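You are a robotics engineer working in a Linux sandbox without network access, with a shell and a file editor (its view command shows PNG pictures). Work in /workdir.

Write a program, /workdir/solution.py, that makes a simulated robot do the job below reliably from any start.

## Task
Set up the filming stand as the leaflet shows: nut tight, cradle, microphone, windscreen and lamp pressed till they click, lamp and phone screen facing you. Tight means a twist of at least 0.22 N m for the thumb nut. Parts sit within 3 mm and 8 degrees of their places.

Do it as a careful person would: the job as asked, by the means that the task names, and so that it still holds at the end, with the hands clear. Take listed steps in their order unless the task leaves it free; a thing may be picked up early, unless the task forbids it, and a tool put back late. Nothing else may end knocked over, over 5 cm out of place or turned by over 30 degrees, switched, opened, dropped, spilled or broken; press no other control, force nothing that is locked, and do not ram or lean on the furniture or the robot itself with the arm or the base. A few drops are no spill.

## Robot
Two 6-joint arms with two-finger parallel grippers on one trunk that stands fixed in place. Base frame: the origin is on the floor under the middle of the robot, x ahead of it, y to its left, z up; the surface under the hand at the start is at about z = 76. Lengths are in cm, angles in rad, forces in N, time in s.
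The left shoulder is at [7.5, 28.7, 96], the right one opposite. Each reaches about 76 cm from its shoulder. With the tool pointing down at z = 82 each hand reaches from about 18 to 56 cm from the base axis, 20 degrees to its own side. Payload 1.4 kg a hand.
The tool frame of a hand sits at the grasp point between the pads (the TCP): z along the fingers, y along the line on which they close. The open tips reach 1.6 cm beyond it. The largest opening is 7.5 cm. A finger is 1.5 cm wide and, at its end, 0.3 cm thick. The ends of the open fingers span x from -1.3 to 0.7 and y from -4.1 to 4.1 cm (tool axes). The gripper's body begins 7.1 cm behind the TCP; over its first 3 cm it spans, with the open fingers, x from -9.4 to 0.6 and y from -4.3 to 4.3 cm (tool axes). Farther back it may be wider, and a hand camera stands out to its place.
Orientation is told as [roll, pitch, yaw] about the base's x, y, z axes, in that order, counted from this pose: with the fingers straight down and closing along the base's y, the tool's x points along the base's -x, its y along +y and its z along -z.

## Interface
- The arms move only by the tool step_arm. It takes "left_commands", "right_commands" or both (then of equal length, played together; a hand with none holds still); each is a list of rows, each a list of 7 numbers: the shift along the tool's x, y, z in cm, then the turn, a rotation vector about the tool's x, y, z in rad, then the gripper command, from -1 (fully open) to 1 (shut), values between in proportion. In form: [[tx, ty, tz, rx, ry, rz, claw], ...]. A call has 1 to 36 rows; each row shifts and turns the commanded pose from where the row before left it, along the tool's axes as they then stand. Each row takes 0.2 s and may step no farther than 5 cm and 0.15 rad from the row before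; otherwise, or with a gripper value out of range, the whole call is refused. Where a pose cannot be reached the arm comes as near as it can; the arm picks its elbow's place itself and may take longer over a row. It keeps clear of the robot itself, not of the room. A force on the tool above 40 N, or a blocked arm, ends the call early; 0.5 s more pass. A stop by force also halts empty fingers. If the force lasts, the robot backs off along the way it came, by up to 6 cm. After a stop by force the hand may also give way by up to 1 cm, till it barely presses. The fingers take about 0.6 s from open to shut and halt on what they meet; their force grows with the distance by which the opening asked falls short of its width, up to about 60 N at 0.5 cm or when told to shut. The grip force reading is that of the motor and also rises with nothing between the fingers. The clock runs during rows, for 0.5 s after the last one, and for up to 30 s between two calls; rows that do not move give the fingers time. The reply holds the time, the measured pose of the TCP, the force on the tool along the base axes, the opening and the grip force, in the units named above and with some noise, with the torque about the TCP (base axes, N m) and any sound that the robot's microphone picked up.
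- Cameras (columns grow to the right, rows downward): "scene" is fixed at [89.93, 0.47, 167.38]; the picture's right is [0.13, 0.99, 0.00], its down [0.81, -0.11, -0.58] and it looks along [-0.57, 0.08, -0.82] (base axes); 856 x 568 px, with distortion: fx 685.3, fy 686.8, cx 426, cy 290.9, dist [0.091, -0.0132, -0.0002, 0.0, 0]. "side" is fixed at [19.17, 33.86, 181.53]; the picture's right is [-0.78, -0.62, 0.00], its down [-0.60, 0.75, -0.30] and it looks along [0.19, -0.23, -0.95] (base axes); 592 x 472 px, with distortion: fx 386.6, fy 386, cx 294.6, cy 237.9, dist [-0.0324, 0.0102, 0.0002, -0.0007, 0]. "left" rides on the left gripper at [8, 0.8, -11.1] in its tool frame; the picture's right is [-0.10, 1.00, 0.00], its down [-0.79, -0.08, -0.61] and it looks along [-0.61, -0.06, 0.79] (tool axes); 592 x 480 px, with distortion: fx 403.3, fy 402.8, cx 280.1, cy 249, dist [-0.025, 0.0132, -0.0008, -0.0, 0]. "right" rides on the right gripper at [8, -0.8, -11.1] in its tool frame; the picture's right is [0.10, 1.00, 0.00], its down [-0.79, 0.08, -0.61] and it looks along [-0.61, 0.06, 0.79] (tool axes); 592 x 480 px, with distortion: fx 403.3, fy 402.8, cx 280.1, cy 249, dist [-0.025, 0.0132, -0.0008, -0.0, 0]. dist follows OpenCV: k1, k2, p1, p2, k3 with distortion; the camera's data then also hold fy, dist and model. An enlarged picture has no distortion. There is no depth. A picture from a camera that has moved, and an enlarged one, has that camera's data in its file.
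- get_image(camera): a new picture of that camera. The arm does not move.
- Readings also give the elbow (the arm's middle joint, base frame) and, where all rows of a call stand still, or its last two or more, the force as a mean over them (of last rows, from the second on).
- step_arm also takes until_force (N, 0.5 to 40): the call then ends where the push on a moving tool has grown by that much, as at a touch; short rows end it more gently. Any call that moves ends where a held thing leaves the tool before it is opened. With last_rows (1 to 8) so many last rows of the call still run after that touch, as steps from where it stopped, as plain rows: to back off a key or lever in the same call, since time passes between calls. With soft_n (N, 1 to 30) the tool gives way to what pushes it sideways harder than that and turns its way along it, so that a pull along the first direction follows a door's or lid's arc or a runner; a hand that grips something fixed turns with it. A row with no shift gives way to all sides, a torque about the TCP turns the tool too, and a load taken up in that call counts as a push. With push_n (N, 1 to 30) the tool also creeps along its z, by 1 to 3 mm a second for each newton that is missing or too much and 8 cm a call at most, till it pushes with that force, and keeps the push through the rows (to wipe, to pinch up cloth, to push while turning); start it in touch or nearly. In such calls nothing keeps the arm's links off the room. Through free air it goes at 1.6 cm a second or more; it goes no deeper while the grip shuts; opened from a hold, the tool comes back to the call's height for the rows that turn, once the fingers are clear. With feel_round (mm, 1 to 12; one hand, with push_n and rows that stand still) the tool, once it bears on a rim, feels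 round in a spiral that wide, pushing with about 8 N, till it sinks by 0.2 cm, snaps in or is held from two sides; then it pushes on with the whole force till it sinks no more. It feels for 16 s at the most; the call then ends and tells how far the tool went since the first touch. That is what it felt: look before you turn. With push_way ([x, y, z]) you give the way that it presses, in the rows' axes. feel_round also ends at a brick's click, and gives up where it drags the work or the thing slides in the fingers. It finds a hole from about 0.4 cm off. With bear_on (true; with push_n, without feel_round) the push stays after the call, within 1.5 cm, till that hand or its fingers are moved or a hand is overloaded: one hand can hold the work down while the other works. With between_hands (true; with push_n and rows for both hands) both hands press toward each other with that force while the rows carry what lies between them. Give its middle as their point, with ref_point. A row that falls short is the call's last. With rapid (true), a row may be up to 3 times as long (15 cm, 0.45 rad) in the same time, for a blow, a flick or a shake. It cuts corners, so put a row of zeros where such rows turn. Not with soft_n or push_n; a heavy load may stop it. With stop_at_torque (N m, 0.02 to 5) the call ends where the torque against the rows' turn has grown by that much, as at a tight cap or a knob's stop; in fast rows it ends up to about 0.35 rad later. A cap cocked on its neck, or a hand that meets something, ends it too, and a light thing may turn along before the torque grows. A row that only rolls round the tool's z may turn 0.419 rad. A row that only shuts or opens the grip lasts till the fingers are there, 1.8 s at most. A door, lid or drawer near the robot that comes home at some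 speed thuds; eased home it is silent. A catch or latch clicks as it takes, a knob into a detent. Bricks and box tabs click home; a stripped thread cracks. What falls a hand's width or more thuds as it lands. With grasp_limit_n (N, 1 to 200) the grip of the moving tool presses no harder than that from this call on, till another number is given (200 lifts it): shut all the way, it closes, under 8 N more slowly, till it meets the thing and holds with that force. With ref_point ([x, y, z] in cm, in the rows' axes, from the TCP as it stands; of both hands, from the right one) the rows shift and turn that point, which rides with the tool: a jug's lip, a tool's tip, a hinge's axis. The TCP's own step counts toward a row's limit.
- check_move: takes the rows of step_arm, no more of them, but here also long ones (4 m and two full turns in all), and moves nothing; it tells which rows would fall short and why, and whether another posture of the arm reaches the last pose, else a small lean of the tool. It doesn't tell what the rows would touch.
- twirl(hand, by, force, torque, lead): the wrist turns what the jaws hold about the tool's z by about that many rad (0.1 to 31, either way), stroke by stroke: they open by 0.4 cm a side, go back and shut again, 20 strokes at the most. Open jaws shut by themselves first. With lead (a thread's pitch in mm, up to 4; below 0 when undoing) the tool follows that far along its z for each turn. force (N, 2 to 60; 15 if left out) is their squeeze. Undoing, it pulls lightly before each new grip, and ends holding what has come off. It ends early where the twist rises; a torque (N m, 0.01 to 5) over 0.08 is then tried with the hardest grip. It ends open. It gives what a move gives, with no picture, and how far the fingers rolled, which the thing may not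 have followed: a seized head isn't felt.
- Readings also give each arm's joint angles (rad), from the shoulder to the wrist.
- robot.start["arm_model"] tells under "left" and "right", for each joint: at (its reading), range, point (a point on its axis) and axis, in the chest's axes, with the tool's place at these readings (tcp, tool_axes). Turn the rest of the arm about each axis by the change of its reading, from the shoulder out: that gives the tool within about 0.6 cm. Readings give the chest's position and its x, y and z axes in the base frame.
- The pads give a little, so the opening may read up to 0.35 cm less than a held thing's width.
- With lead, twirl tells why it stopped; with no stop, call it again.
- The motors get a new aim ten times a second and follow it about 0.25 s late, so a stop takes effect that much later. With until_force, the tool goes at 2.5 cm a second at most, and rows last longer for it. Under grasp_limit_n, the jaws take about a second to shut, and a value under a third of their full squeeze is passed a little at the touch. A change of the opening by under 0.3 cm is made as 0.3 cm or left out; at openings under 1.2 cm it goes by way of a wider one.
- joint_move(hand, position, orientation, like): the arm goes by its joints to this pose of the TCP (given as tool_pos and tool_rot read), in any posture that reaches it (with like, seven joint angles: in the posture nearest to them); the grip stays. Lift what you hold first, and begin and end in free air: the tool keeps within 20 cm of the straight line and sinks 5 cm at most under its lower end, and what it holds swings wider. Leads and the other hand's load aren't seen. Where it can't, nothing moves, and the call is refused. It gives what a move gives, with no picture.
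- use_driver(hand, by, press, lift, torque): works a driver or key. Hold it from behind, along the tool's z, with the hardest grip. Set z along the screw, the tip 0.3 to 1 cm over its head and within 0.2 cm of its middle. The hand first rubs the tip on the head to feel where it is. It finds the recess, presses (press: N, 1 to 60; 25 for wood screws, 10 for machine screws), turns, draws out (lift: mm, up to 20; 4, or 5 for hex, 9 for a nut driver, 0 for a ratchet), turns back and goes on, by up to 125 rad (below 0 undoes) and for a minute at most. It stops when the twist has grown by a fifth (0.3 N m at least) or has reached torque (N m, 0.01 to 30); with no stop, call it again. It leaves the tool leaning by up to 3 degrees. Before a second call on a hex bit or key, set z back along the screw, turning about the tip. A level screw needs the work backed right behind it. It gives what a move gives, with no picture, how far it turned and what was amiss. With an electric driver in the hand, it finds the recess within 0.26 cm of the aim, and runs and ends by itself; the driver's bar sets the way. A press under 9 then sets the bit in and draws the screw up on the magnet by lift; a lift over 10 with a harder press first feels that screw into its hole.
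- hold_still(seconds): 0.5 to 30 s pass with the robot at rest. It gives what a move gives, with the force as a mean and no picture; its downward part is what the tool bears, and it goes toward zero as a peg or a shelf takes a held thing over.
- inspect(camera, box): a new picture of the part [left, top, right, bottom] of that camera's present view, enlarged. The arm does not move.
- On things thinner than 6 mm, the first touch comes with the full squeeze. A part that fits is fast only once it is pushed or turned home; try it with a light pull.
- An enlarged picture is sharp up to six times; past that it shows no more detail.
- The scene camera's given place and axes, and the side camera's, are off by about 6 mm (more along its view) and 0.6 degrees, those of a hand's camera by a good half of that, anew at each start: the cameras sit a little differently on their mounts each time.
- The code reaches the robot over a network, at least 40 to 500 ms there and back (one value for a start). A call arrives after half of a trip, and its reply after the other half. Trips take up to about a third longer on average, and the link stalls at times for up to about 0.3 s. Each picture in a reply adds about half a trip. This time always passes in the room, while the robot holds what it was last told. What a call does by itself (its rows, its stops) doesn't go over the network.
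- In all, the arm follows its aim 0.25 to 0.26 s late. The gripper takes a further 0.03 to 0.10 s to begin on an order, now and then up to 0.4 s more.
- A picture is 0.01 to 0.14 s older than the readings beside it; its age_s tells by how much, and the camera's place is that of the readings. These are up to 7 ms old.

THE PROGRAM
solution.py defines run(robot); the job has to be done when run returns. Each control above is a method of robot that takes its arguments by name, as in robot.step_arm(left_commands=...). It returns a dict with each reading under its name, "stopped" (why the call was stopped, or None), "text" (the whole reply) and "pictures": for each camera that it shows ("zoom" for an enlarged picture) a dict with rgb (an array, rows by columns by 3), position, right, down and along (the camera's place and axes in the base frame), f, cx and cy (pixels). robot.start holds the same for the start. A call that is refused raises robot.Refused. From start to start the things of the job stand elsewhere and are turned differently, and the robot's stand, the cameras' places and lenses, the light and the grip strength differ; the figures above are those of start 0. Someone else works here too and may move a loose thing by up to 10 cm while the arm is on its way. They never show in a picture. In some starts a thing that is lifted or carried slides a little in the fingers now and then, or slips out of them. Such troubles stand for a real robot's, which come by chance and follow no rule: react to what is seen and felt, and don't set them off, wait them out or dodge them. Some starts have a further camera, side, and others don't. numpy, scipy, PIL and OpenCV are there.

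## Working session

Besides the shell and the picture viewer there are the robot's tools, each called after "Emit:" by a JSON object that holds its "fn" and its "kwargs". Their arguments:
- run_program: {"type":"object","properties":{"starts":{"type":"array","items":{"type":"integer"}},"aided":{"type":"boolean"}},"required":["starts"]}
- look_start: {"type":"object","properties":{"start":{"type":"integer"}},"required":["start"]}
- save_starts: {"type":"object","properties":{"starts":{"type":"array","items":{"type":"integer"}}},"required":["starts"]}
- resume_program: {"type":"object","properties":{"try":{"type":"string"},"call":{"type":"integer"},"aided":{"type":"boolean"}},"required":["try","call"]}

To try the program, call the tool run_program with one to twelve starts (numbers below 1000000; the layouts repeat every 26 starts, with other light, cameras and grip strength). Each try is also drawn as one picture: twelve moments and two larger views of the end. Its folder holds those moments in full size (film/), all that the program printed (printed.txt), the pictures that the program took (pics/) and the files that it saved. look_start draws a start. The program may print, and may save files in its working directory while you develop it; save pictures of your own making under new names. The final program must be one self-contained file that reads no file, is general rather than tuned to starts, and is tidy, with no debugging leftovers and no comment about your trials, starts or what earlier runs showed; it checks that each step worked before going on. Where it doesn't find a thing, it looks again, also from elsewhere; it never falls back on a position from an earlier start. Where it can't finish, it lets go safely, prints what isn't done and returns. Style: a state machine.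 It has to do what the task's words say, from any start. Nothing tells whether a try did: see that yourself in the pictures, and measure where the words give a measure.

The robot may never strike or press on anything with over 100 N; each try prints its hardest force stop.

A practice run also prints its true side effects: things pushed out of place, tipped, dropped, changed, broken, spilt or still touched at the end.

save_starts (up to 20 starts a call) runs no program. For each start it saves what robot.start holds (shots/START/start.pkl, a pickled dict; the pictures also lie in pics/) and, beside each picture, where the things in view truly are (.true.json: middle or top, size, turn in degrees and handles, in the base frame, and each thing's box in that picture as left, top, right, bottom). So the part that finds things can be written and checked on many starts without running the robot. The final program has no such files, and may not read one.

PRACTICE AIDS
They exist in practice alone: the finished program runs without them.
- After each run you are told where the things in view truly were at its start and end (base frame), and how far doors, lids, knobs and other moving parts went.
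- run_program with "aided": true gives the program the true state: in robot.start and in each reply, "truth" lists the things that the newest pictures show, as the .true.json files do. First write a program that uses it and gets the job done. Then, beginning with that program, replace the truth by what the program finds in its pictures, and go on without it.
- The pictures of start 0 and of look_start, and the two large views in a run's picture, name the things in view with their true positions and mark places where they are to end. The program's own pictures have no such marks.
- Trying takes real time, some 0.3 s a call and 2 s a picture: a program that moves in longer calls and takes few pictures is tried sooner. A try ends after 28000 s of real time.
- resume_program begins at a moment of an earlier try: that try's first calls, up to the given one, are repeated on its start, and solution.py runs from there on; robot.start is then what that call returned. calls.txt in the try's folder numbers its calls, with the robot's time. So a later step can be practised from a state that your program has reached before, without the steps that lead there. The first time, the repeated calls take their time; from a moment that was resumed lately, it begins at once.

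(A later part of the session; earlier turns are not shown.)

```bash
cd /workdir && cat src/job.py
```

```text
# ---------------------------------------------------------------- the job

STILL = (0.02, 0.4)  # doubts (cm, degrees) of any part, then of a resting one and of a held one, ever wider
RESTING = [([0.25, 0.25, 0.04], [1, 1, 4]), ([0.9, 0.9, 0.2], [6, 6, 14]), (0.6, [20, 20, 10])]
HELD = [(0.12, 2.5), (0.45, 10), (0.8, [10, 30, 10])]
PITCH, TIGHT = 0.175, 0.38  # the nut's thread, and the twist (N m, with the wrist's friction) at which it is left
LOOKOUTS = [(20, 36, 101, -12, 15), (24, 12, 101, -15, 0), (30, 42, 101, 5, 5)]  # place, heading and lean of the left hand
PHASE = np.linspace(0, math.pi, 21)[1:]
WIGGLE = (pose(0.35 * np.sin(PHASE)[:, None] * np.c_[np.cos(5 * PHASE), np.sin(5 * PHASE), 0 * PHASE])
          @ turn(Z, 2.5 * np.sin(PHASE) * np.sin(7 * PHASE)))


def aside(step):
    """The step that puts a part out of the way instead: into its holder, or else on a free place of the board."""
    return step._replace(on='board', seat=HOLDERS.get(step.part), turns=1, entry=step.lift - 1.0, snug=0.0, fasten=None)


class Job:
    """The state machine: each state does its work, checks it and returns the next state."""

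    def __init__(self, robot):
        self.world = World(robot)
        self.todo, self.abandoned, self.grasps, self.checks, self.fresh_starts = list(STEPS), [], {}, 0, 4
        self.shaded = []  # the steps whose parts have to make way before the bar goes on
        self.begin_step()

    def run(self, state):
        while state:
            try:
                state = state()
            except (Setback, self.world.robot.Refused) as trouble:
                print(f'{self.step.part if self.todo else "at the end"}: {trouble}')
                self.setbacks += 1
                state = self.recover if self.setbacks < 12 and self.todo else self.finish if self.setbacks < 15 else None
        left = [step.part for step in self.todo + self.abandoned if step.on != 'board']
        print('Not done: ' + ', '.join(left) if left else 'The stand is set up.')

    def begin_step(self):
        self.move, self.shunned, self.setbacks, self.plans = None, [], 0, 0
        for arm in self.world.arms.values():
            arm.clicked = False

    def next_step(self):
        self.todo.pop(0)
        self.begin_step()
        return self.plan if self.todo else self.finish if self.abandoned else self.check

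    @property
    def step(self):
        return self.todo[0]

    @property
    def thing(self):
        return self.world.things[self.step.part]

    def bearer(self, step):
        return self.world.things.get(step.on, self.world.board)

    def seats(self, step):
        """The poses in which a part is home."""
        if step.seat is None:
            return resting_places(self.world, self.world.things[step.part])
        return self.bearer(step).T @ step.seat @ turn(Z, np.arange(step.turns) * 360 / step.turns)

    def above(self, height, like=None):
        """The pose this far over the seat that is turned most like the part."""
        seats = self.seats(self.step)
        return seats[angle_between(seats, self.thing.T if like is None else like).argmin()] @ pose(height * Z)

    def offset(self):
        return apply(inv(self.above(0)), self.thing.position)

    def is_in(self, height, least=0.2):
        """Whether the part stands on its seat's axis, no higher than this; the deeper the seat, the more may it seem off."""
        step, (x, y, z) = self.step, self.offset()
        within, tilt = max(least, min((step.entry - step.snug) / 2, 0.5)), angle_between(self.above(0), self.thing.T)
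        return math.hypot(x, y) < within and -0.5 < z < height + within and tilt < step.sway + 180 / step.turns * (step.turns > 2)

    # -------- moves that several states share

    def go(self, arm, T):
        goal = arm.joints_for(T)
        if arm.sweep(goal - arm.q) > 0.5:
            arm.travel(free_way(self.world, arm, goal))

    def park(self, arm, place=LOOKOUTS[0]):
        x, y, z, heading, lean = place
        T = tool_pose([x, y * arm.sign, z], heading * arm.sign, lean)
        if length(arm.hand.position - T[:3, 3]) > 4:
            self.go(arm, T)

    def vantage(self, arm, T, load=None):
        """The pose near a given one from which the hand has the most room to come or go."""
        poses = np.array([raised(backed(T, 0 if load else back), up) for back, up in ((2, 2), (0, 3), (3, 0), (1, 1), (0, 1.5), (0, 0))])
        q = arm.joints_for(poses)
        room = clearance(arm.placed(q, arm.width), self.world.obstacles([load]), 2.0)
        return poses[np.argmax(room - np.arange(len(poses)) * 0.15 - 20 * np.maximum(0.06 - arm.chain.margin(q), 0))]

    def sight(self, arm, doubts, others=0, at_seat=False):
        """Measures the part anew, with this hand's camera and so many others."""
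        world, thing = self.world, self.thing
        point, holder = thing.position if at_seat else apply(thing.T, thing.shape.middle), world.holder(thing)
        views = world.look([arm.side] + world.watchers(thing, point, arm.side)[:others], point, 5.5, thing)
        quality, turned = world.measure(thing, views, doubts, holder.hand.T if holder else None)
        if turned:
            raise Setback('it lies the other way round')
        if quality < 0.35 and others < 3:
            self.sight(arm, doubts + (HELD if holder else RESTING)[1:], 3, at_seat)
        elif quality < 0.35 and world.shown(thing, views) > 0.3:
            if not holder:
                world.missing.add(thing)
            raise Setback('it does not show where it was')

    def reach_for(self, arm, grasp):
        """Brings the open fingers round the part; tells whether it lay as it was thought to."""
        thing, doubts = self.thing, HELD if self.world.holder(self.thing) else RESTING
        planned = thing.T @ grasp.T
        arm.grip(grasp.width + PLAY)
        self.go(arm, self.vantage(arm, backed(planned, grasp.depth)))
        self.sight(arm, doubts, 1)
        for back in (grasp.depth - 0.7, 0):
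            target = thing.T @ grasp.T
            if length(target[:3, 3] - planned[:3, 3]) > 0.8 or angle_between(target, planned) > 6:
                return False
            arm.settle(backed(target, back), within=0.2, degrees=2, tries=2)
            self.sight(arm, [STILL, doubts[0]])
        arm.settle(thing.T @ grasp.T, within=0.15, degrees=2, tries=3)
        return True

    def hold(self, arm, grasp):
        """Shuts the fingers on the part, checks that they have it and takes its weight."""
        thing, giver = self.thing, self.world.holder(self.thing)
        arm.grip(0, self.step.squeeze)
        if not max(grasp.width - 1.5, 0.3) < arm.width < grasp.width + 0.35:
            raise Setback('the fingers missed it')
        thing.put(arm.hand, thing.T).loosen(*HELD[0], arm.hand.T)
        if giver:
            giver.take_weight(0, apply(thing.T, thing.shape.middle))
        arm.take_weight(self.step.weight, apply(thing.T, thing.shape.middle))

    def draw(self, arm, least):
        """Lifts the held part clear of where it was, and wiggles it if it sticks."""
        world, thing, start, lifts = self.world, self.thing, self.thing.T, least + np.linspace(0, 1.5, 6)
        q = arm.joints_for(raised(arm.hand.T, lifts))
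        room = clearance(arm.placed(q, arm.width) + [(thing.shape, raised(start, lifts), 0.0)], world.obstacles([thing]), 1.5)
        lift = lifts[np.argmax(room + 0.02 * lifts - 20 * np.maximum(0.06 - arm.chain.margin(q), 0))]
        for force in (3, 6, 0):
            arm.follow(arm.line(raised(start, lift) @ inv(thing.value), 0.4))
            risen = thing.position[2] - start[2, 3]
            if risen > lift - 0.9:
                return
            self.bear(arm, -force, raised(start, risen) @ WIGGLE)
        raise Setback('it is stuck')

    def let_go(self, arm, grasp, parent, play=PLAY):
        """Lets the part rest, opens the fingers and backs away."""
        arm.take_weight(0, apply(self.thing.T, self.thing.shape.middle))
        self.thing.put(parent, self.thing.T)
        arm.grip(grasp.width + play)
        self.back_off(arm, grasp.depth)

    def back_off(self, arm, depth):
        out = backed(arm.hand.T, depth)
        path = np.vstack([arm.line(out, 0.8), arm.joints_for(self.vantage(arm, out))])
        arm.follow(path[np.r_[True, np.minimum.accumulate(arm.chain.margin(path[1:])) > 0.02]])

    def carry(self, arm, T):
        """Takes the held part to a pose, or to somewhat above it."""
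        self.park(self.world.other(arm))
        self.go(arm, self.vantage(arm, T @ inv(self.thing.value), self.thing))

    def steer(self, arm, T, **limits):
        """Brings the held part to a pose."""
        arm.settle(T @ inv(self.thing.value), self.thing.position, **limits)

    def bear(self, arm, force, poses):
        """Presses the held part down while it is led through these poses."""
        arm.follow(arm.joints_for(poses @ inv(self.thing.value)), arm.winding(-force * Z, self.thing.position))

    def sink(self, arm, floor):
        """Lowers the held part toward a height over its seat, and wiggles it where it sticks."""
        for _ in range(8):
            aim = max(self.offset()[2] - 1.5, floor - 0.2)
            arm.follow(arm.line(self.above(aim) @ inv(self.thing.value), 0.25), 0)
            stuck = self.offset()[2]
            if stuck > aim + 0.35 or aim < floor:
                for force in (2.0, 4.0):
                    if self.offset()[2] > max(floor + 0.08, stuck - 0.3):
                        self.bear(arm, force, self.above(self.offset()[2]) @ WIGGLE)
                if self.offset()[2] > stuck - 0.3 or self.offset()[2] < floor + 0.15:
                    break
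        if arm.load.any():
            self.bear(arm, 0.5, np.array([self.above(self.offset()[2])] * 2))

    def snug(self, arm, room):
        """Twists the nut with a firm grip, by so many degrees at most; tells whether it bore the twist that makes it tight."""
        arm.grip(0, 45)
        axis, gripped, twists, turned = pose(self.thing.position), arm.hand.T, [0.0], 0.0
        while len(twists) < 20 and turned > -room and np.mean(twists[-2:]) < TIGHT:
            wound = arm.winding(np.zeros(3), axis[:3, 3], -min(25 + 8 * len(twists), 52) * Z)
            arm.follow(arm.joints_for(axis @ turn(Z, turned - np.array([0.6, 1.2])) @ inv(axis) @ gripped), wound)
            turned = math.degrees(rotvec(arm.hand.T[:3, :3] @ gripped[:3, :3].T)[2])
            twists.append(arm.torque[2])
        arm.follow([arm.q], 0)
        return np.mean(twists[-2:]) >= TIGHT

    def mount(self, step, degrees):
        """Takes a part to be home, but for its play."""
        thing, seats = self.world.things[step.part], self.seats(step)
        seat = seats[angle_between(seats, thing.T).argmin()]
        thing.put(self.bearer(step), seat).loosen(0.03, degrees, seat)

    def unsettle(self):
        """Allows for a touch having shifted whatever bears the seat."""
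        for bearer in self.bearer(self.step).line()[:-1]:
            bearer.loosen([0.05, 0.05, 0], [0, 0, 0.4])

    # -------- states

    def survey(self):
        world = self.world
        pictures = world.robot.start['pictures']
        views = [View(pictures[name], world.lenses[name].camera) for name in world.fixed + list(HANDS)]
        if not world.find_board(views):
            raise Setback('the board is not in sight')
        for arm, view in zip(world.arms.values(), views[-2:]):
            world.learn(view, arm.fingers)
        for arm in world.arms.values():
            self.park(arm)
        world.find([world.things[name] for name in LOOSE])
        shadow = cKDTree(bar_shadow(world))
        gaps = {thing.name: shadow.query(apply(thing.T, thing.shape.cloud)[:, :2])[0].min() for thing in world.known()}
        self.shaded = [step for step in STEPS[2:6] if gaps.get(step.part, NEVER) < 2.5]
        return self.plan

    def plan(self):
        world, step, thing = self.world, self.step, self.thing
        self.plans += 1
        if self.plans > 40:
            return self.finish
        if thing in world.missing:
            return self.search
        if step.fasten == 'tighten' and self.is_in(step.snug) and not world.holder(thing):
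            return self.tighten
        if step is STEPS[1] and self.shaded:
            self.todo.insert(0, aside(self.shaded.pop()))
            return self.plan
        if thing.name not in self.grasps:
            self.grasps[thing.name] = usable_grasps(thing, world.arms['left'])
        seats = raised(self.seats(step), step.snug * (step.fasten == 'tighten'))
        for slack in (0, 0.3):
            grasps = [grasp._replace(slack=grasp.slack + slack) for grasp in self.grasps[thing.name]]
            self.move = Route(world, step, grasps, seats, self.shunned).solve()
            if self.move and not world.holder(thing):
                return self.pick
            if self.move:
                return self.hand_over if self.move.aloft else self.set_down if self.move.onward or step.seat is None else self.seat
        if step.seat is None and not world.holder(thing):
            return self.next_step()
        raise Setback('no hold takes it to its place')

    def search(self):
        world, thing = self.world, self.thing
        hints = [thing.T, self.above(0), self.above(self.step.snug)]
        for place in LOOKOUTS:
            for arm in world.arms.values():
                self.park(arm, place)
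            world.adopt(world.trials(world.board, world.known(), [world.take('scene')], [(0, 0), ([2, 2, 0], [0, 0, 3])]))
            world.find([thing], hints)
            if thing not in world.missing:
                return self.plan
        self.setbacks += 3
        raise Setback('it is not in sight')

    def pick(self):
        arm, grasp = self.move.hold
        self.park(self.world.other(arm))
        if not self.reach_for(arm, grasp):
            self.back_off(arm, 1.0)
            return self.plan
        self.hold(arm, grasp)
        if self.step.fasten == 'press' and self.is_in(self.step.snug):
            return self.press
        self.draw(arm, self.step.lift)
        self.sight(arm, HELD, 1)
        return self.plan

    def hand_over(self):
        (giver, given), (taker, taken) = self.move.hold, self.move.onward.hold
        self.park(taker)
        self.go(giver, self.move.goal @ inv(self.thing.value))
        if not self.reach_for(taker, taken):
            self.back_off(taker, 1.0)
            return self.plan
        self.hold(taker, taken)
        giver.grip(given.width + PLAY)
        self.back_off(giver, given.depth)
        self.sight(taker, HELD, 1)
        return self.plan

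    def set_down(self):
        (arm, grasp), goal = self.move.hold, self.move.goal
        self.carry(arm, raised(goal, 1.5))
        self.sight(arm, HELD)
        self.steer(arm, raised(goal, 0.6), within=0.2, tries=2)
        arm.follow(arm.line(raised(goal, -0.1) @ inv(self.thing.value), 0.25), 0)
        self.let_go(arm, grasp, self.world.board)
        self.world.rest(self.thing, goal)
        self.sight(arm, RESTING)
        return self.plan if self.move.onward else self.next_step()

    def seat(self):
        step, arm, height = self.step, self.move.hold.arm, self.step.entry
        self.unsettle()
        self.carry(arm, self.above(height + 1.0, self.move.goal))
        self.sight(arm, HELD, 1, True)
        for _ in range(5):
            self.steer(arm, self.above(height + 0.3), tries=3)
            self.sight(arm, [STILL, *HELD], 2, True)
            self.steer(arm, self.above(height + 0.25), tries=2)
            if length(self.offset()[:2]) < 0.4:
                self.sink(arm, step.snug)
                if self.offset()[2] > step.snug + 0.2:
                    self.unsettle()
                self.sight(arm, [(0.05, 1.0), *HELD[1:]], 2, True)
            if self.is_in(step.snug):
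                return getattr(self, step.fasten or 'release')
            height = min(self.offset()[2], step.entry)
            if length(self.offset()[:2]) > 0.45:
                height = step.entry
                arm.follow(arm.line(raised(arm.hand.T, max(height + 0.7 - self.offset()[2], 0.3)), 0.4))
        raise Setback('it does not go into its place')

    def press(self):
        thing, arm, force = self.thing, self.move.hold.arm, 3
        home, newton = arm.joints_for(raised(arm.hand.T, -self.offset()[2])), arm.winding(-Z, thing.position)
        while not arm.clicked and force < 27:
            force += 3
            arm.follow([home] * 3, np.outer(force - np.arange(3)[::-1], newton))
        arm.follow([home] * 6, np.outer(np.linspace(force, 1, 7)[1:], newton))
        if not arm.clicked:
            self.sight(arm, HELD, 1, True)
            raise Setback('it did not click')
        return self.release

    def tighten(self):
        """Runs the nut down with a grip so light that the fingers slip once it bears on the bar."""
        world, nut, bar, foot = self.world, self.thing, self.world.things['bar'], self.world.things['foot']
        if world.holder(nut):
            self.let_go(*self.move.hold, foot)
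        hold, angles = widest_stroke(world, nut)
        (arm, grasp), turns = hold, turn(Z, np.linspace(angles[0], angles[-1], 2 + int(np.ptp(angles) / 7)))
        self.move, middle = Move(hold, nut.T, False, None), len(turns) // 2
        stroke = lambda: pose(nut.position) @ turns @ grasp.T
        self.park(world.other(arm))
        nut.put(foot, pose(nut.position) @ turns[middle])
        if not self.reach_for(arm, grasp):
            raise Setback('it is not on its thread')
        lead = PITCH * np.ptp(angles) / 360

        def swing_back(to):
            at = max(angle_between(stroke(), arm.hand.T).argmin(), to)
            arm.follow(arm.joints_for(stroke()[to:at + 1][::-1]))

        for count in range(1, int(1.6 / lead)):
            swing_back(0)
            arm.grip(0, 9)
            arm.follow(arm.joints_for(raised(stroke(), -0.1)), 0)
            twist = arm.torque[2]
            nut.put(foot, raised(nut.T, -min(lead, max(self.offset()[2], 0))))
            arm.grip(grasp.width + 1.1)
            swing_back(middle)
            if count % 5 == 0 or self.offset()[2] < 0.12:
                bar.loosen(0.03, [3, 0.5, 1], foot.T @ STEPS[1].seat)
                self.sight(arm, [([0.03, 0.03, 0.15], 0.5)], 1)
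            if self.offset()[2] < (0.15 if twist > 0.16 or count % 5 == 0 else 0.03):
                arm.settle(stroke()[middle], within=0.15, degrees=2, tries=2)
                if self.snug(arm, np.ptp(angles) / 2):
                    self.mount(STEPS[1], [0.3, 0.3, 1.5])
                    return self.release
                arm.grip(grasp.width + 1.1)
        raise Setback('it does not run down its thread')

    def release(self):
        (arm, grasp), step = self.move.hold, self.step
        self.let_go(arm, grasp, self.bearer(step), 0.8)
        self.unsettle()
        self.mount(step, [0.5, 0.5, 2] if step.fasten else [step.sway / 2, 2, 2])
        self.sight(arm, [(0.05, 0.5), (0.5, 10)], 1, True)
        if not self.is_in(0.1, 0.6 if arm.clicked else 0.25):
            raise Setback('it did not stay in its place')
        return self.next_step()

    def check(self):
        """Looks the whole stand over, and takes up again any step that no longer holds."""
        world = self.world
        for arm in world.arms.values():
            self.park(arm)
        self.checks += 1
        views = world.look(world.lenses, world.things['nut'].position + 3 * Z, 19.0)
        for step in STEPS:
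            self.todo.insert(0, step)
            if world.measure(self.thing, views, [(0.05, 1.0), (0.5, 8)])[0] < 0.2 < world.shown(self.thing, views):
                world.missing.add(self.thing)
            elif self.is_in(0, 0.35):
                self.todo.pop(0)
        self.todo.reverse()
        return self.plan if self.todo and self.checks < 3 else None

    def recover(self):
        """Takes stock of what the hands hold, and brings them out of tight places."""
        world, step, thing = self.world, self.step, self.thing
        holder, move, self.move = world.holder(thing), self.move, None
        if holder:
            holder.grip(0, step.squeeze)
        if holder and holder.width < 0.3:
            world.missing.add(thing.put(world.board, thing.T))
            holder.take_weight(0, holder.hand.position)
        elif move:
            self.shunned.append(move)
        for arm in world.arms.values():
            if arm is world.holder(thing):
                over_seat = step.seat is not None and length(self.offset()[:2]) < 2
                if over_seat and self.offset()[2] < step.entry + 1:
                    self.draw(arm, step.entry + 1 - self.offset()[2])
            elif clearance(arm.placed(arm.q[None], arm.width), world.obstacles(), 2.5)[0] < 2.5:
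                arm.grip(min(max(arm.width, move.hold.grasp.width if move else 0) + 0.8, OPEN))
                self.back_off(arm, 3.5)
        if world.holder(thing) and self.setbacks % 4 == 3 and step.on != 'board' and self.fresh_starts:
            self.fresh_starts -= 1
            self.todo.insert(0, aside(step))
        return self.plan

    def finish(self):
        """Gives up what is left: puts away what is held, or at least lowers it, and takes the hands away."""
        world = self.world
        holder = self.todo and world.holder(self.thing)
        if holder and not self.abandoned:
            self.abandoned, self.todo = self.todo, [aside(self.step)]
            self.begin_step()
            return self.plan
        if holder:
            thing, drops = self.thing, np.arange(0, 40, 0.3)
            room = clearance([(thing.shape, raised(thing.T, -drops), 0.0)], world.obstacles([thing]), 0.3)
            with contextlib.suppress(Setback):
                holder.follow(holder.line(raised(holder.hand.T, -drops[np.argmax(room < 0.3)]), 0.5), 0)
            self.let_go(holder, Grasp(None, holder.width, 0), world.board)
        for arm in world.arms.values():
            self.park(arm)


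def run(robot):
    job = Job(robot)
    job.run(job.survey)
```

```bash
cd /workdir && cat src/world.py
```

```text
# ---------------------------------------------------------------- the scene

TABLE, BOARD = 76.0, 0.9  # height of the top, and thickness of the board on it
SHAPES = dict(foot=foot_shape, remote=remote_shape, bar=bar_shape, nut=nut_shape, cradle=cradle_shape,
              microphone=microphone_shape, windscreen=windscreen_shape, phone=phone_shape, lamp=lamp_shape)
HOLDERS = dict(foot=pose([5, 0, 0]), bar=pose([-12, 1, 1]), phone=pose([7.5, -32, 0]) @ turn(Z, 90), lamp=pose([7, 30, 1.2]))
LOOSE = dict(  # points of a part that show a tone
    windscreen=[(RED, lathe([(1.1, 0.8), (1.1, 2.0), (0.7, 3.2)], 6).reshape(-1, 3))],
    nut=[(RED, at_height(circle(1.2, 12), 1.2))],
    remote=[(RED, at_height(circle(0.3, 4) + [0, 0.71], 1.2)), (LIGHT, at_height(inset(EGG, 0.4), 1.1))],
    cradle=[(DARK, np.mgrid[0:1, -3.4:3.5:1.7, 0.5:2.8:1.1].reshape(3, -1).T)],
    microphone=[(DARK, lathe([(0.5, z) for z in (0.4, 1.1, 1.8, 2.5, 3.7)], 4).reshape(-1, 3))])
FALLS = dict(  # the ways in which a part that fell may come to lie
    remote=turn(Y, [0, 180]), bar=turn(Y, [0, 180]), nut=turn(Y, [0, 90]), windscreen=turn(Y, [0, 90]), microphone=[LYING],
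    cradle=[LYING, turn(Y, 180), turn(X, 90)], phone=turn(Y, [90, -90]), lamp=turn(Y, [90, -90]))
TWINS = dict(cradle=[pose(3.16 * Z) @ turn(X, 180)], microphone=[pose(4.02 * Z) @ turn(X, 180)], remote=[turn(Z, 180)])
Trial = namedtuple('Trial', 'merit fit values covariance')


def headings(thing, rest):
    """The turns about the vertical that tell a lying part's poses apart."""
    return turn(Z, np.arange(0, 360, 360 if thing.name in ('nut', 'windscreen') and rest[2, 2] > 0.9 else 15))


def room_shape():
    """The table and the leaflet, in the board's frame."""
    leaflet = np.array([at_height(rectangle(depth, 46) + [x, 0], z) for x, depth, z in ((30, 19.5, -0.9), (33, 1.0, 28))])
    return Shape(4.0).solid(box((-20, 60), (-100, 100), (-5, -BOARD))).solid(leaflet)


class World:
    """The arms, the cameras and the things, as far as they have been seen."""

    def __init__(self, robot):
        self.robot, self.belief = robot, Belief()
        self.arms = {side: Arm(robot, self.belief, side) for side in HANDS}
        self.lenses = {side: arm.lens for side, arm in self.arms.items()}
        self.fixed = [name for name in ('scene', 'side') if name in robot.start['pictures']]
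        for name in self.fixed:
            picture = robot.start['pictures'][name]
            camera = Frame(self.belief, name, None, camera_pose(picture))
            self.lenses[name] = Lens(picture, camera.loosen([0.6, 0.6, 1.2], 0.6, camera.T))
        self.board = Frame(self.belief, 'board', None, pose([45, 5, TABLE + BOARD]), board_shape())
        self.room = Frame(self.belief, 'room', self.board, shape=room_shape())
        self.things = {name: Frame(self.belief, name, self.board, HOLDERS.get(name, pose()), make())
                       for name, make in SHAPES.items()}
        self.trunk, self.missing = trunk_shape(), {self.things[name] for name in LOOSE}
        self.first_views = {}
        self.votes = dict.fromkeys(self.things.values(), 0.0)  # by how much each part's pose is ahead of its twin

    def known(self):
        return [self.board] + [thing for thing in self.things.values() if thing not in self.missing]

    def holder(self, thing):
        return next((arm for arm in self.arms.values() if thing.parent is arm.hand), None)

    def other(self, arm):
        return self.arms[HANDS[arm.sign > 0]]

    def obstacles(self, without=()):
        things = [(thing.shape, thing.T, 0.0) for thing in self.known() + [self.room] if thing not in without]
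        return things + [(self.trunk, pose(), 0.0)]

    def solids(self):
        return self.known() + [self.room] + [body for arm in self.arms.values() for body in arm.bodies]

    def take(self, name, point=None, radius=0.0):
        """A new view, enlarged round a point if one is given."""
        lens = self.lenses[name]
        if point is not None:
            middle, depth = lens.project(point)
            half = lens.size * max(1 / 12, radius * lens.f / max(depth, 1) / lens.size[1])
            if half[1] < 0.42 * lens.size[1]:
                middle = np.clip(middle, half, lens.size - half)
                reply = self.robot.inspect(camera=name, box=[int(v) for v in np.r_[middle - half, middle + half]])
                return View(reply['pictures']['zoom'], lens.camera)
        return View(self.robot.get_image(camera=name)['pictures'][name], lens.camera)

    def fit(self, views, bodies, count=3):
        return Fit(self.belief, views, bodies, self.solids()).solve(count)

    def trials(self, frame, bodies, views, doubts, about=None, turned=np.eye(4)):
        """Fits things with ever wider doubts (cm, degrees) of a frame, till the views bear them out; changes nothing."""
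        belief, home, covariance, tried = self.belief, self.belief.values(), self.belief.covariance, []
        for shift, degrees in doubts:
            belief.covariance, frame.value = covariance.copy(), frame.value @ turned
            belief.refresh()
            frame.loosen(shift, degrees, about)
            fit = self.fit(views, bodies)
            tried.append(Trial(fit.quality - 0.05 * len(tried), fit, belief.values(), belief.covariance))
            belief.set(home)
            if fit.quality > 0.62:
                break
        belief.covariance = covariance
        return max(tried, key=lambda trial: trial.merit)

    def adopt(self, trial):
        """Takes up a trial's result if the views bear it out."""
        if trial.fit.quality > 0.3:
            self.belief.covariance = trial.covariance
            self.belief.set(trial.values)
            trial.fit.keep()
        return trial.fit.quality

    def learn(self, view, bodies):
        """Ties a view to things that it shows; where they fit badly, the hand may be off or the foot pushed."""
        arm, foot = self.arms.get(view.camera.name), self.things['foot']
        doubts = [(0, 0), (0.3, 1.0)] if arm and bodies is not arm.fingers else [(0, 0)]
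        best = self.trials(arm.hand if arm else view.camera, bodies, [view], doubts)
        if best.fit.share(foot) < 0.45 and best.fit.shares.get(foot, (0, 0))[1] > 25:
            pushed = self.trials(foot, bodies, [view], [([0.8, 0.8, 0], [0, 0, 5])])
            best = pushed if pushed.merit > max(best.merit + 0.08, 0.45) else best
        return self.adopt(best)

    def look(self, cameras, point=None, radius=0.0, without=None):
        """New views, each tied to the things that it shows, but for one that may have moved."""
        views = []
        for name in cameras:
            own = name in self.arms and point is not None and length(self.arms[name].hand.position - point) < 18
            views.append(self.take(name, None if own else point, radius))
            if own:
                self.learn(views[-1], self.arms[name].fingers)
            self.learn(views[-1], [thing for thing in self.known() if without not in thing.line()])
        return views

    def watchers(self, thing, point, first):
        """The cameras that add the most to a first one's view of a thing round a point, the best first."""
        cloud = apply(thing.T, thing.shape.cloud)
        cloud = cloud[np.argsort(length(cloud - point))[:max(20, (length(cloud - point) < 4).sum())]]
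        others, merits = [body for body in self.solids() if body is not thing], {}
        for name, lens in self.lenses.items():
            shown, ray = lens.shows(cloud, others).mean(), point - lens.camera.position
            if name != first and shown > 0.2:
                across = length(np.cross(unit(ray), unit(point - self.lenses[first].camera.position)))
                merits[name] = shown * (0.3 + across) * min(lens.f / length(ray), 8)
        return sorted(merits, key=merits.get, reverse=True)

    def shown(self, thing, views):
        """The largest share of a thing that one of the views should show."""
        others = [body for body in self.solids() if body is not thing]
        return max(view.shows(apply(thing.T, thing.shape.cloud), others).mean() for view in views)

    def reshape(self, thing):
        """The foam gives in a grip, and springs back."""
        if thing.name == 'windscreen':
            holder = self.holder(thing)
            thing.shape = windscreen_shape(thing.value[1, :3] * (np.clip(0.96 - holder.width / 3.4, 0, 0.5) if holder else 0))

    def measure(self, thing, views, doubts, about=None):
        """Fits a thing anew; gives how well the views bear it out, and whether it turned out to lie end for end."""
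        about = pose(apply(thing.T, thing.shape.middle)) if about is None else about
        self.reshape(thing)
        best, turned = self.trials(thing, [thing], views, doubts, about), False
        if thing.name in TWINS and self.votes[thing] < 150:
            twin = self.trials(thing, [thing], views, doubts, about, *TWINS[thing.name])
            votes = self.votes[thing] + best.fit.support(thing) - twin.fit.support(thing)
            turned = votes < 0 and twin.fit.quality > 0.3
            best, self.votes[thing] = (twin, -votes) if turned else (best, max(votes, 0))
        return self.adopt(best), turned

    def find_board(self, views):
        """Searches the table within the arms' reach for the board with the things in its holders."""
        doubts, tried = self.belief.covariance.copy(), []
        for x, y in itertools.product((35, 45, 55), (-9, 0, 9, 18)):
            self.board.put(None, pose([x, y, TABLE + BOARD])).loosen([4, 4, 0.3], [0.1, 0.1, 2])
            fit = self.fit(views[:1], self.known(), 1)
            tried.append((fit.quality, self.board.T))
            fit.drop()
        self.belief.covariance = doubts
        self.board.put(None, max(tried, key=lambda t: t[0])[1]).loosen([1.5, 1.5, 0.3], [0.1, 0.1, 1])
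        if self.learn(views[0], self.known()) < 0.3:
            return False
        for view in views[1:]:
            self.learn(view, self.known())
        for name in HOLDERS:
            self.things[name].loosen([0.06, 0.06, 0.02], [0.3, 0.3, 0.4])
        return True

    def bare(self, view, grounds):
        """A view's log colours, left out where it shows anything known but the plates of these grounds."""
        free = np.ones(view.size[::-1], np.uint8)
        for body in self.solids():
            for corners in body.shape.corners[body in grounds:]:
                uv, depth = view.project(apply(body.T, corners))
                if depth.min() > 1:
                    cv2.fillConvexPoly(free, cv2.convexHull(np.clip(uv, -9000, 9000).astype(np.int32)), 0)
        return np.where(free[..., None], np.log(np.maximum(view.rgb, 0) + 14), np.nan)

    def sample(self, view, image, points):
        """An image's values at points in the board's frame."""
        uv = view.project(apply(self.board.T, points))[0].round().astype(int)
        inside = ((uv >= 0) & (uv < view.size)).all(-1, keepdims=True)
        u, v = np.moveaxis(uv * inside, -1, 0)
        return np.where(inside, image[v, u], np.nan)

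    def tones(self, view):
        """A function that tells how far points show a tone against the bare board."""
        image, cells = self.bare(view, (self.board, self.room)), np.mgrid[-16:16.1:2, -42:42.1:2, 0:1].reshape(3, -1).T
        colours = self.sample(view, image, cells)
        seen = np.isfinite(colours[:, 0])
        if seen.sum() < 12:
            return lambda points, tone: np.full(points.shape[:-1], np.nan)
        backdrop = np.median(colours[seen][cKDTree(cells[seen]).query(cells, min(45, seen.sum()))[1]], 1).reshape(17, 43, 3)

        def shade(points, tone):
            i, j = np.moveaxis(np.clip((points[..., :2] + [17, 43]) // 2, 0, [16, 42]).astype(int), -1, 0)
            r, g, b = np.moveaxis(self.sample(view, image, points) - backdrop[i, j], -1, 0)
            return np.clip({RED: (r - g - 0.15) / 0.25, DARK: (-g - 0.15) / 0.45 - np.maximum(r - g - 0.2, 0) / 0.2,
                            LIGHT: np.minimum((b - 0.04) / 0.14, (b - r + 0.04) / 0.06)}[tone], 0, 1)
        return shade

    def changes(self, view):
        """A function that tells how far points look other than in this fixed camera's first view."""
        image = self.bare(view, (self.board, self.room, self.things['foot']))
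        change = image - self.first_views.setdefault(view.camera.name, image)
        change = length(change - np.nanmedian(change, (0, 1)))
        return lambda points, tone: self.sample(view, (change / (change + 0.3))[..., None], points)[..., 0]

    def places(self, anywhere):
        """Points on the free part of the board, or on all of it and on the foot and the table round it too."""
        grid = np.mgrid[-19.8:23:0.6, -54:54.1:0.6, 0:1].reshape(3, -1).T
        if anywhere:
            on_foot = (np.abs(apply(inv(self.things['foot'].value), grid)[:, :2]) < [6, 9.5]).all(1)
            return grid + np.outer(RING[2] * on_foot - BOARD * (np.abs(grid[:, :2]) > [17, 43]).any(1), Z)
        taken = np.vstack([apply(inv(self.board.T) @ other.T, other.shape.cloud) for other in self.known()])
        taken = cKDTree(taken[(taken[:, 2] > 0.3) & (taken[:, 2] < 3.5), :2])
        return grid[(taken.query(grid[:, :2])[0] > 1.6) & (np.abs(grid[:, :2]) < [18.1, 44.1]).all(1)]

    def spots(self, thing, rest, marks, shaders, places, count):
        """The likeliest poses of a part that lies in a given way, by what the shaders tell of its marks and round it."""
        def mean(points, tone):
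            found = np.array([shade(points, tone) for shade in shaders])
            return np.nansum(found, (0, -1)) / (np.isfinite(found).sum((0, -1)) + 0.4 * points.shape[-2])

        inner, outer = (mean(places[:, None] + ring, marks[0][0]) for ring in (at_height(circle(0.4, 4), 1.1), at_height(circle(3.5, 8), 0.3)))
        poses = (pose(places[np.argsort(0.6 * outer - inner)[:500], None]) @ headings(thing, rest) @ rest).reshape(-1, 4, 4)
        body = apply(rest, thing.shape.cloud)[:, :2]
        rim = body[np.argmax(body @ circle(1, 16).T, 0)] + circle(1.3, 16)
        scores = np.mean([mean(apply(poses, points), tone) for tone, points in marks], 0)
        scores -= 0.6 * mean(apply(poses @ inv(rest), at_height(rim, 0.3)), marks[-1][0])
        middles, chosen = apply(poses, thing.shape.cloud.mean(0)), []
        while len(chosen) < count and scores.max() > (0.55 * chosen[0][0] if chosen else 0.1):
            best = scores.argmax()
            chosen.append((scores[best], self.board.T @ poses[best]))
            scores[(length(middles - middles[best]) < 2.5) & (angle_between(poses, poses[best]) < 100)] = 0
        return chosen

    def guesses(self, thing, views):
        """Scored poses for a part: where its tones show on the board, and where the fixed views have changed."""
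        found, earlier = [], [view for view in views if view.camera.name in self.first_views]
        if thing.name in LOOSE:
            found += self.spots(thing, RESTS[thing.name], LOOSE[thing.name], list(map(self.tones, views)), self.places(False), 6)
        core = np.vstack([c.mean(0) + share * (c - c.mean(0)) for c in thing.shape.corners for share in (0.3, 0.8)])
        for fallen in FALLS[thing.name] if earlier else ():
            rest = pose(-np.r_[apply(fallen, thing.shape.corners[0]).mean(0)[:2], apply(fallen, thing.shape.cloud)[:, 2].min()]) @ fallen
            found += self.spots(thing, rest, [(None, core[::len(core) // 30 | 1])], list(map(self.changes, earlier)), self.places(True), 4)
        return found

    def rest(self, thing, T, shift=0.5, degrees=8.0, lean=0.3):
        """Takes a thing to lie about there."""
        self.missing.discard(thing)
        about = pose(apply(T, thing.shape.cloud.mean(0)))
        self.reshape(thing.put(self.board, T).loosen([shift, shift, lean / 15], [lean, lean, degrees], about))

    def ranked(self, thing, views, guesses, lean=0.3):
        """Scored poses of a missing part after each is fitted to the views, the best first."""
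        results = [(0.0, thing.T)]
        for score, T in guesses:
            self.rest(thing, T, lean=lean)
            fit = self.fit(views, [thing], 1)
            results.append((fit.share(thing) * min(1.0, 0.4 + score), thing.T))
            fit.drop()
        self.missing.add(thing)
        return sorted(results, key=lambda result: -result[0])

    def look_closer(self, thing, results):
        """Tries the likeliest poses of a part again, also leaning, on enlarged views of their places."""
        middle, found = (lambda T: apply(T, thing.shape.middle)), [(0.0, thing.T)]
        while results and results[0][0] > 0.1 and len(found) < 4 and found[-1][0] < 0.5:
            point = middle(results[0][1])
            near = [(1, T @ twin) for _, T in results if length(middle(T) - point) < 4 for twin in [pose(), *TWINS.get(thing.name, ())]]
            results = [result for result in results if length(middle(result[1]) - point) >= 4]
            cameras = [name for name, lens in self.lenses.items() if lens.shows(point[None] + Z, self.solids())[0]]
            views = self.look(cameras, point, length(thing.shape.half) + 3)
            flat = self.ranked(thing, views, near[:8], 4.0)
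            leans = pose(point) @ turn(at_height(circle(1, 6), 0), 22) @ pose(-point) if flat[0][0] < 0.65 else ()
            score, T = self.ranked(thing, views, [(1, lean @ T) for _, T in flat[:3] for lean in leans], 6.0)[0]
            found.append((score, T) if score > flat[0][0] + 0.06 else flat[0])
        return max(found, key=lambda result: result[0])

    def find(self, things, hints=()):
        """Finds these parts, the plainest first, so that none is taken for another."""
        self.missing.update(things)
        views = self.look(self.lenses)
        search = lambda thing: self.ranked(thing, views, [(0.4, T) for T in hints] + self.guesses(thing, views))
        found = {thing: search(thing) for thing in things}
        for thing in sorted(things, key=lambda thing: -found[thing][0][0]):
            if any(length(found[thing][0][1][:3, 3] - other.position) < 4 for other in things if other not in self.missing):
                found[thing] = search(thing)
            if found[thing][0][0] < 0.55 or self.first_views:
                found[thing] = [self.look_closer(thing, found[thing])]
            (score, T), self.votes[thing] = found[thing][0], 0.0
            if score > 0.35:
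                self.rest(thing, T, 0.3, 4.0, 1.0)
        for view in views:
            if view.camera.name in self.fixed:
                self.changes(view)
        return found
```

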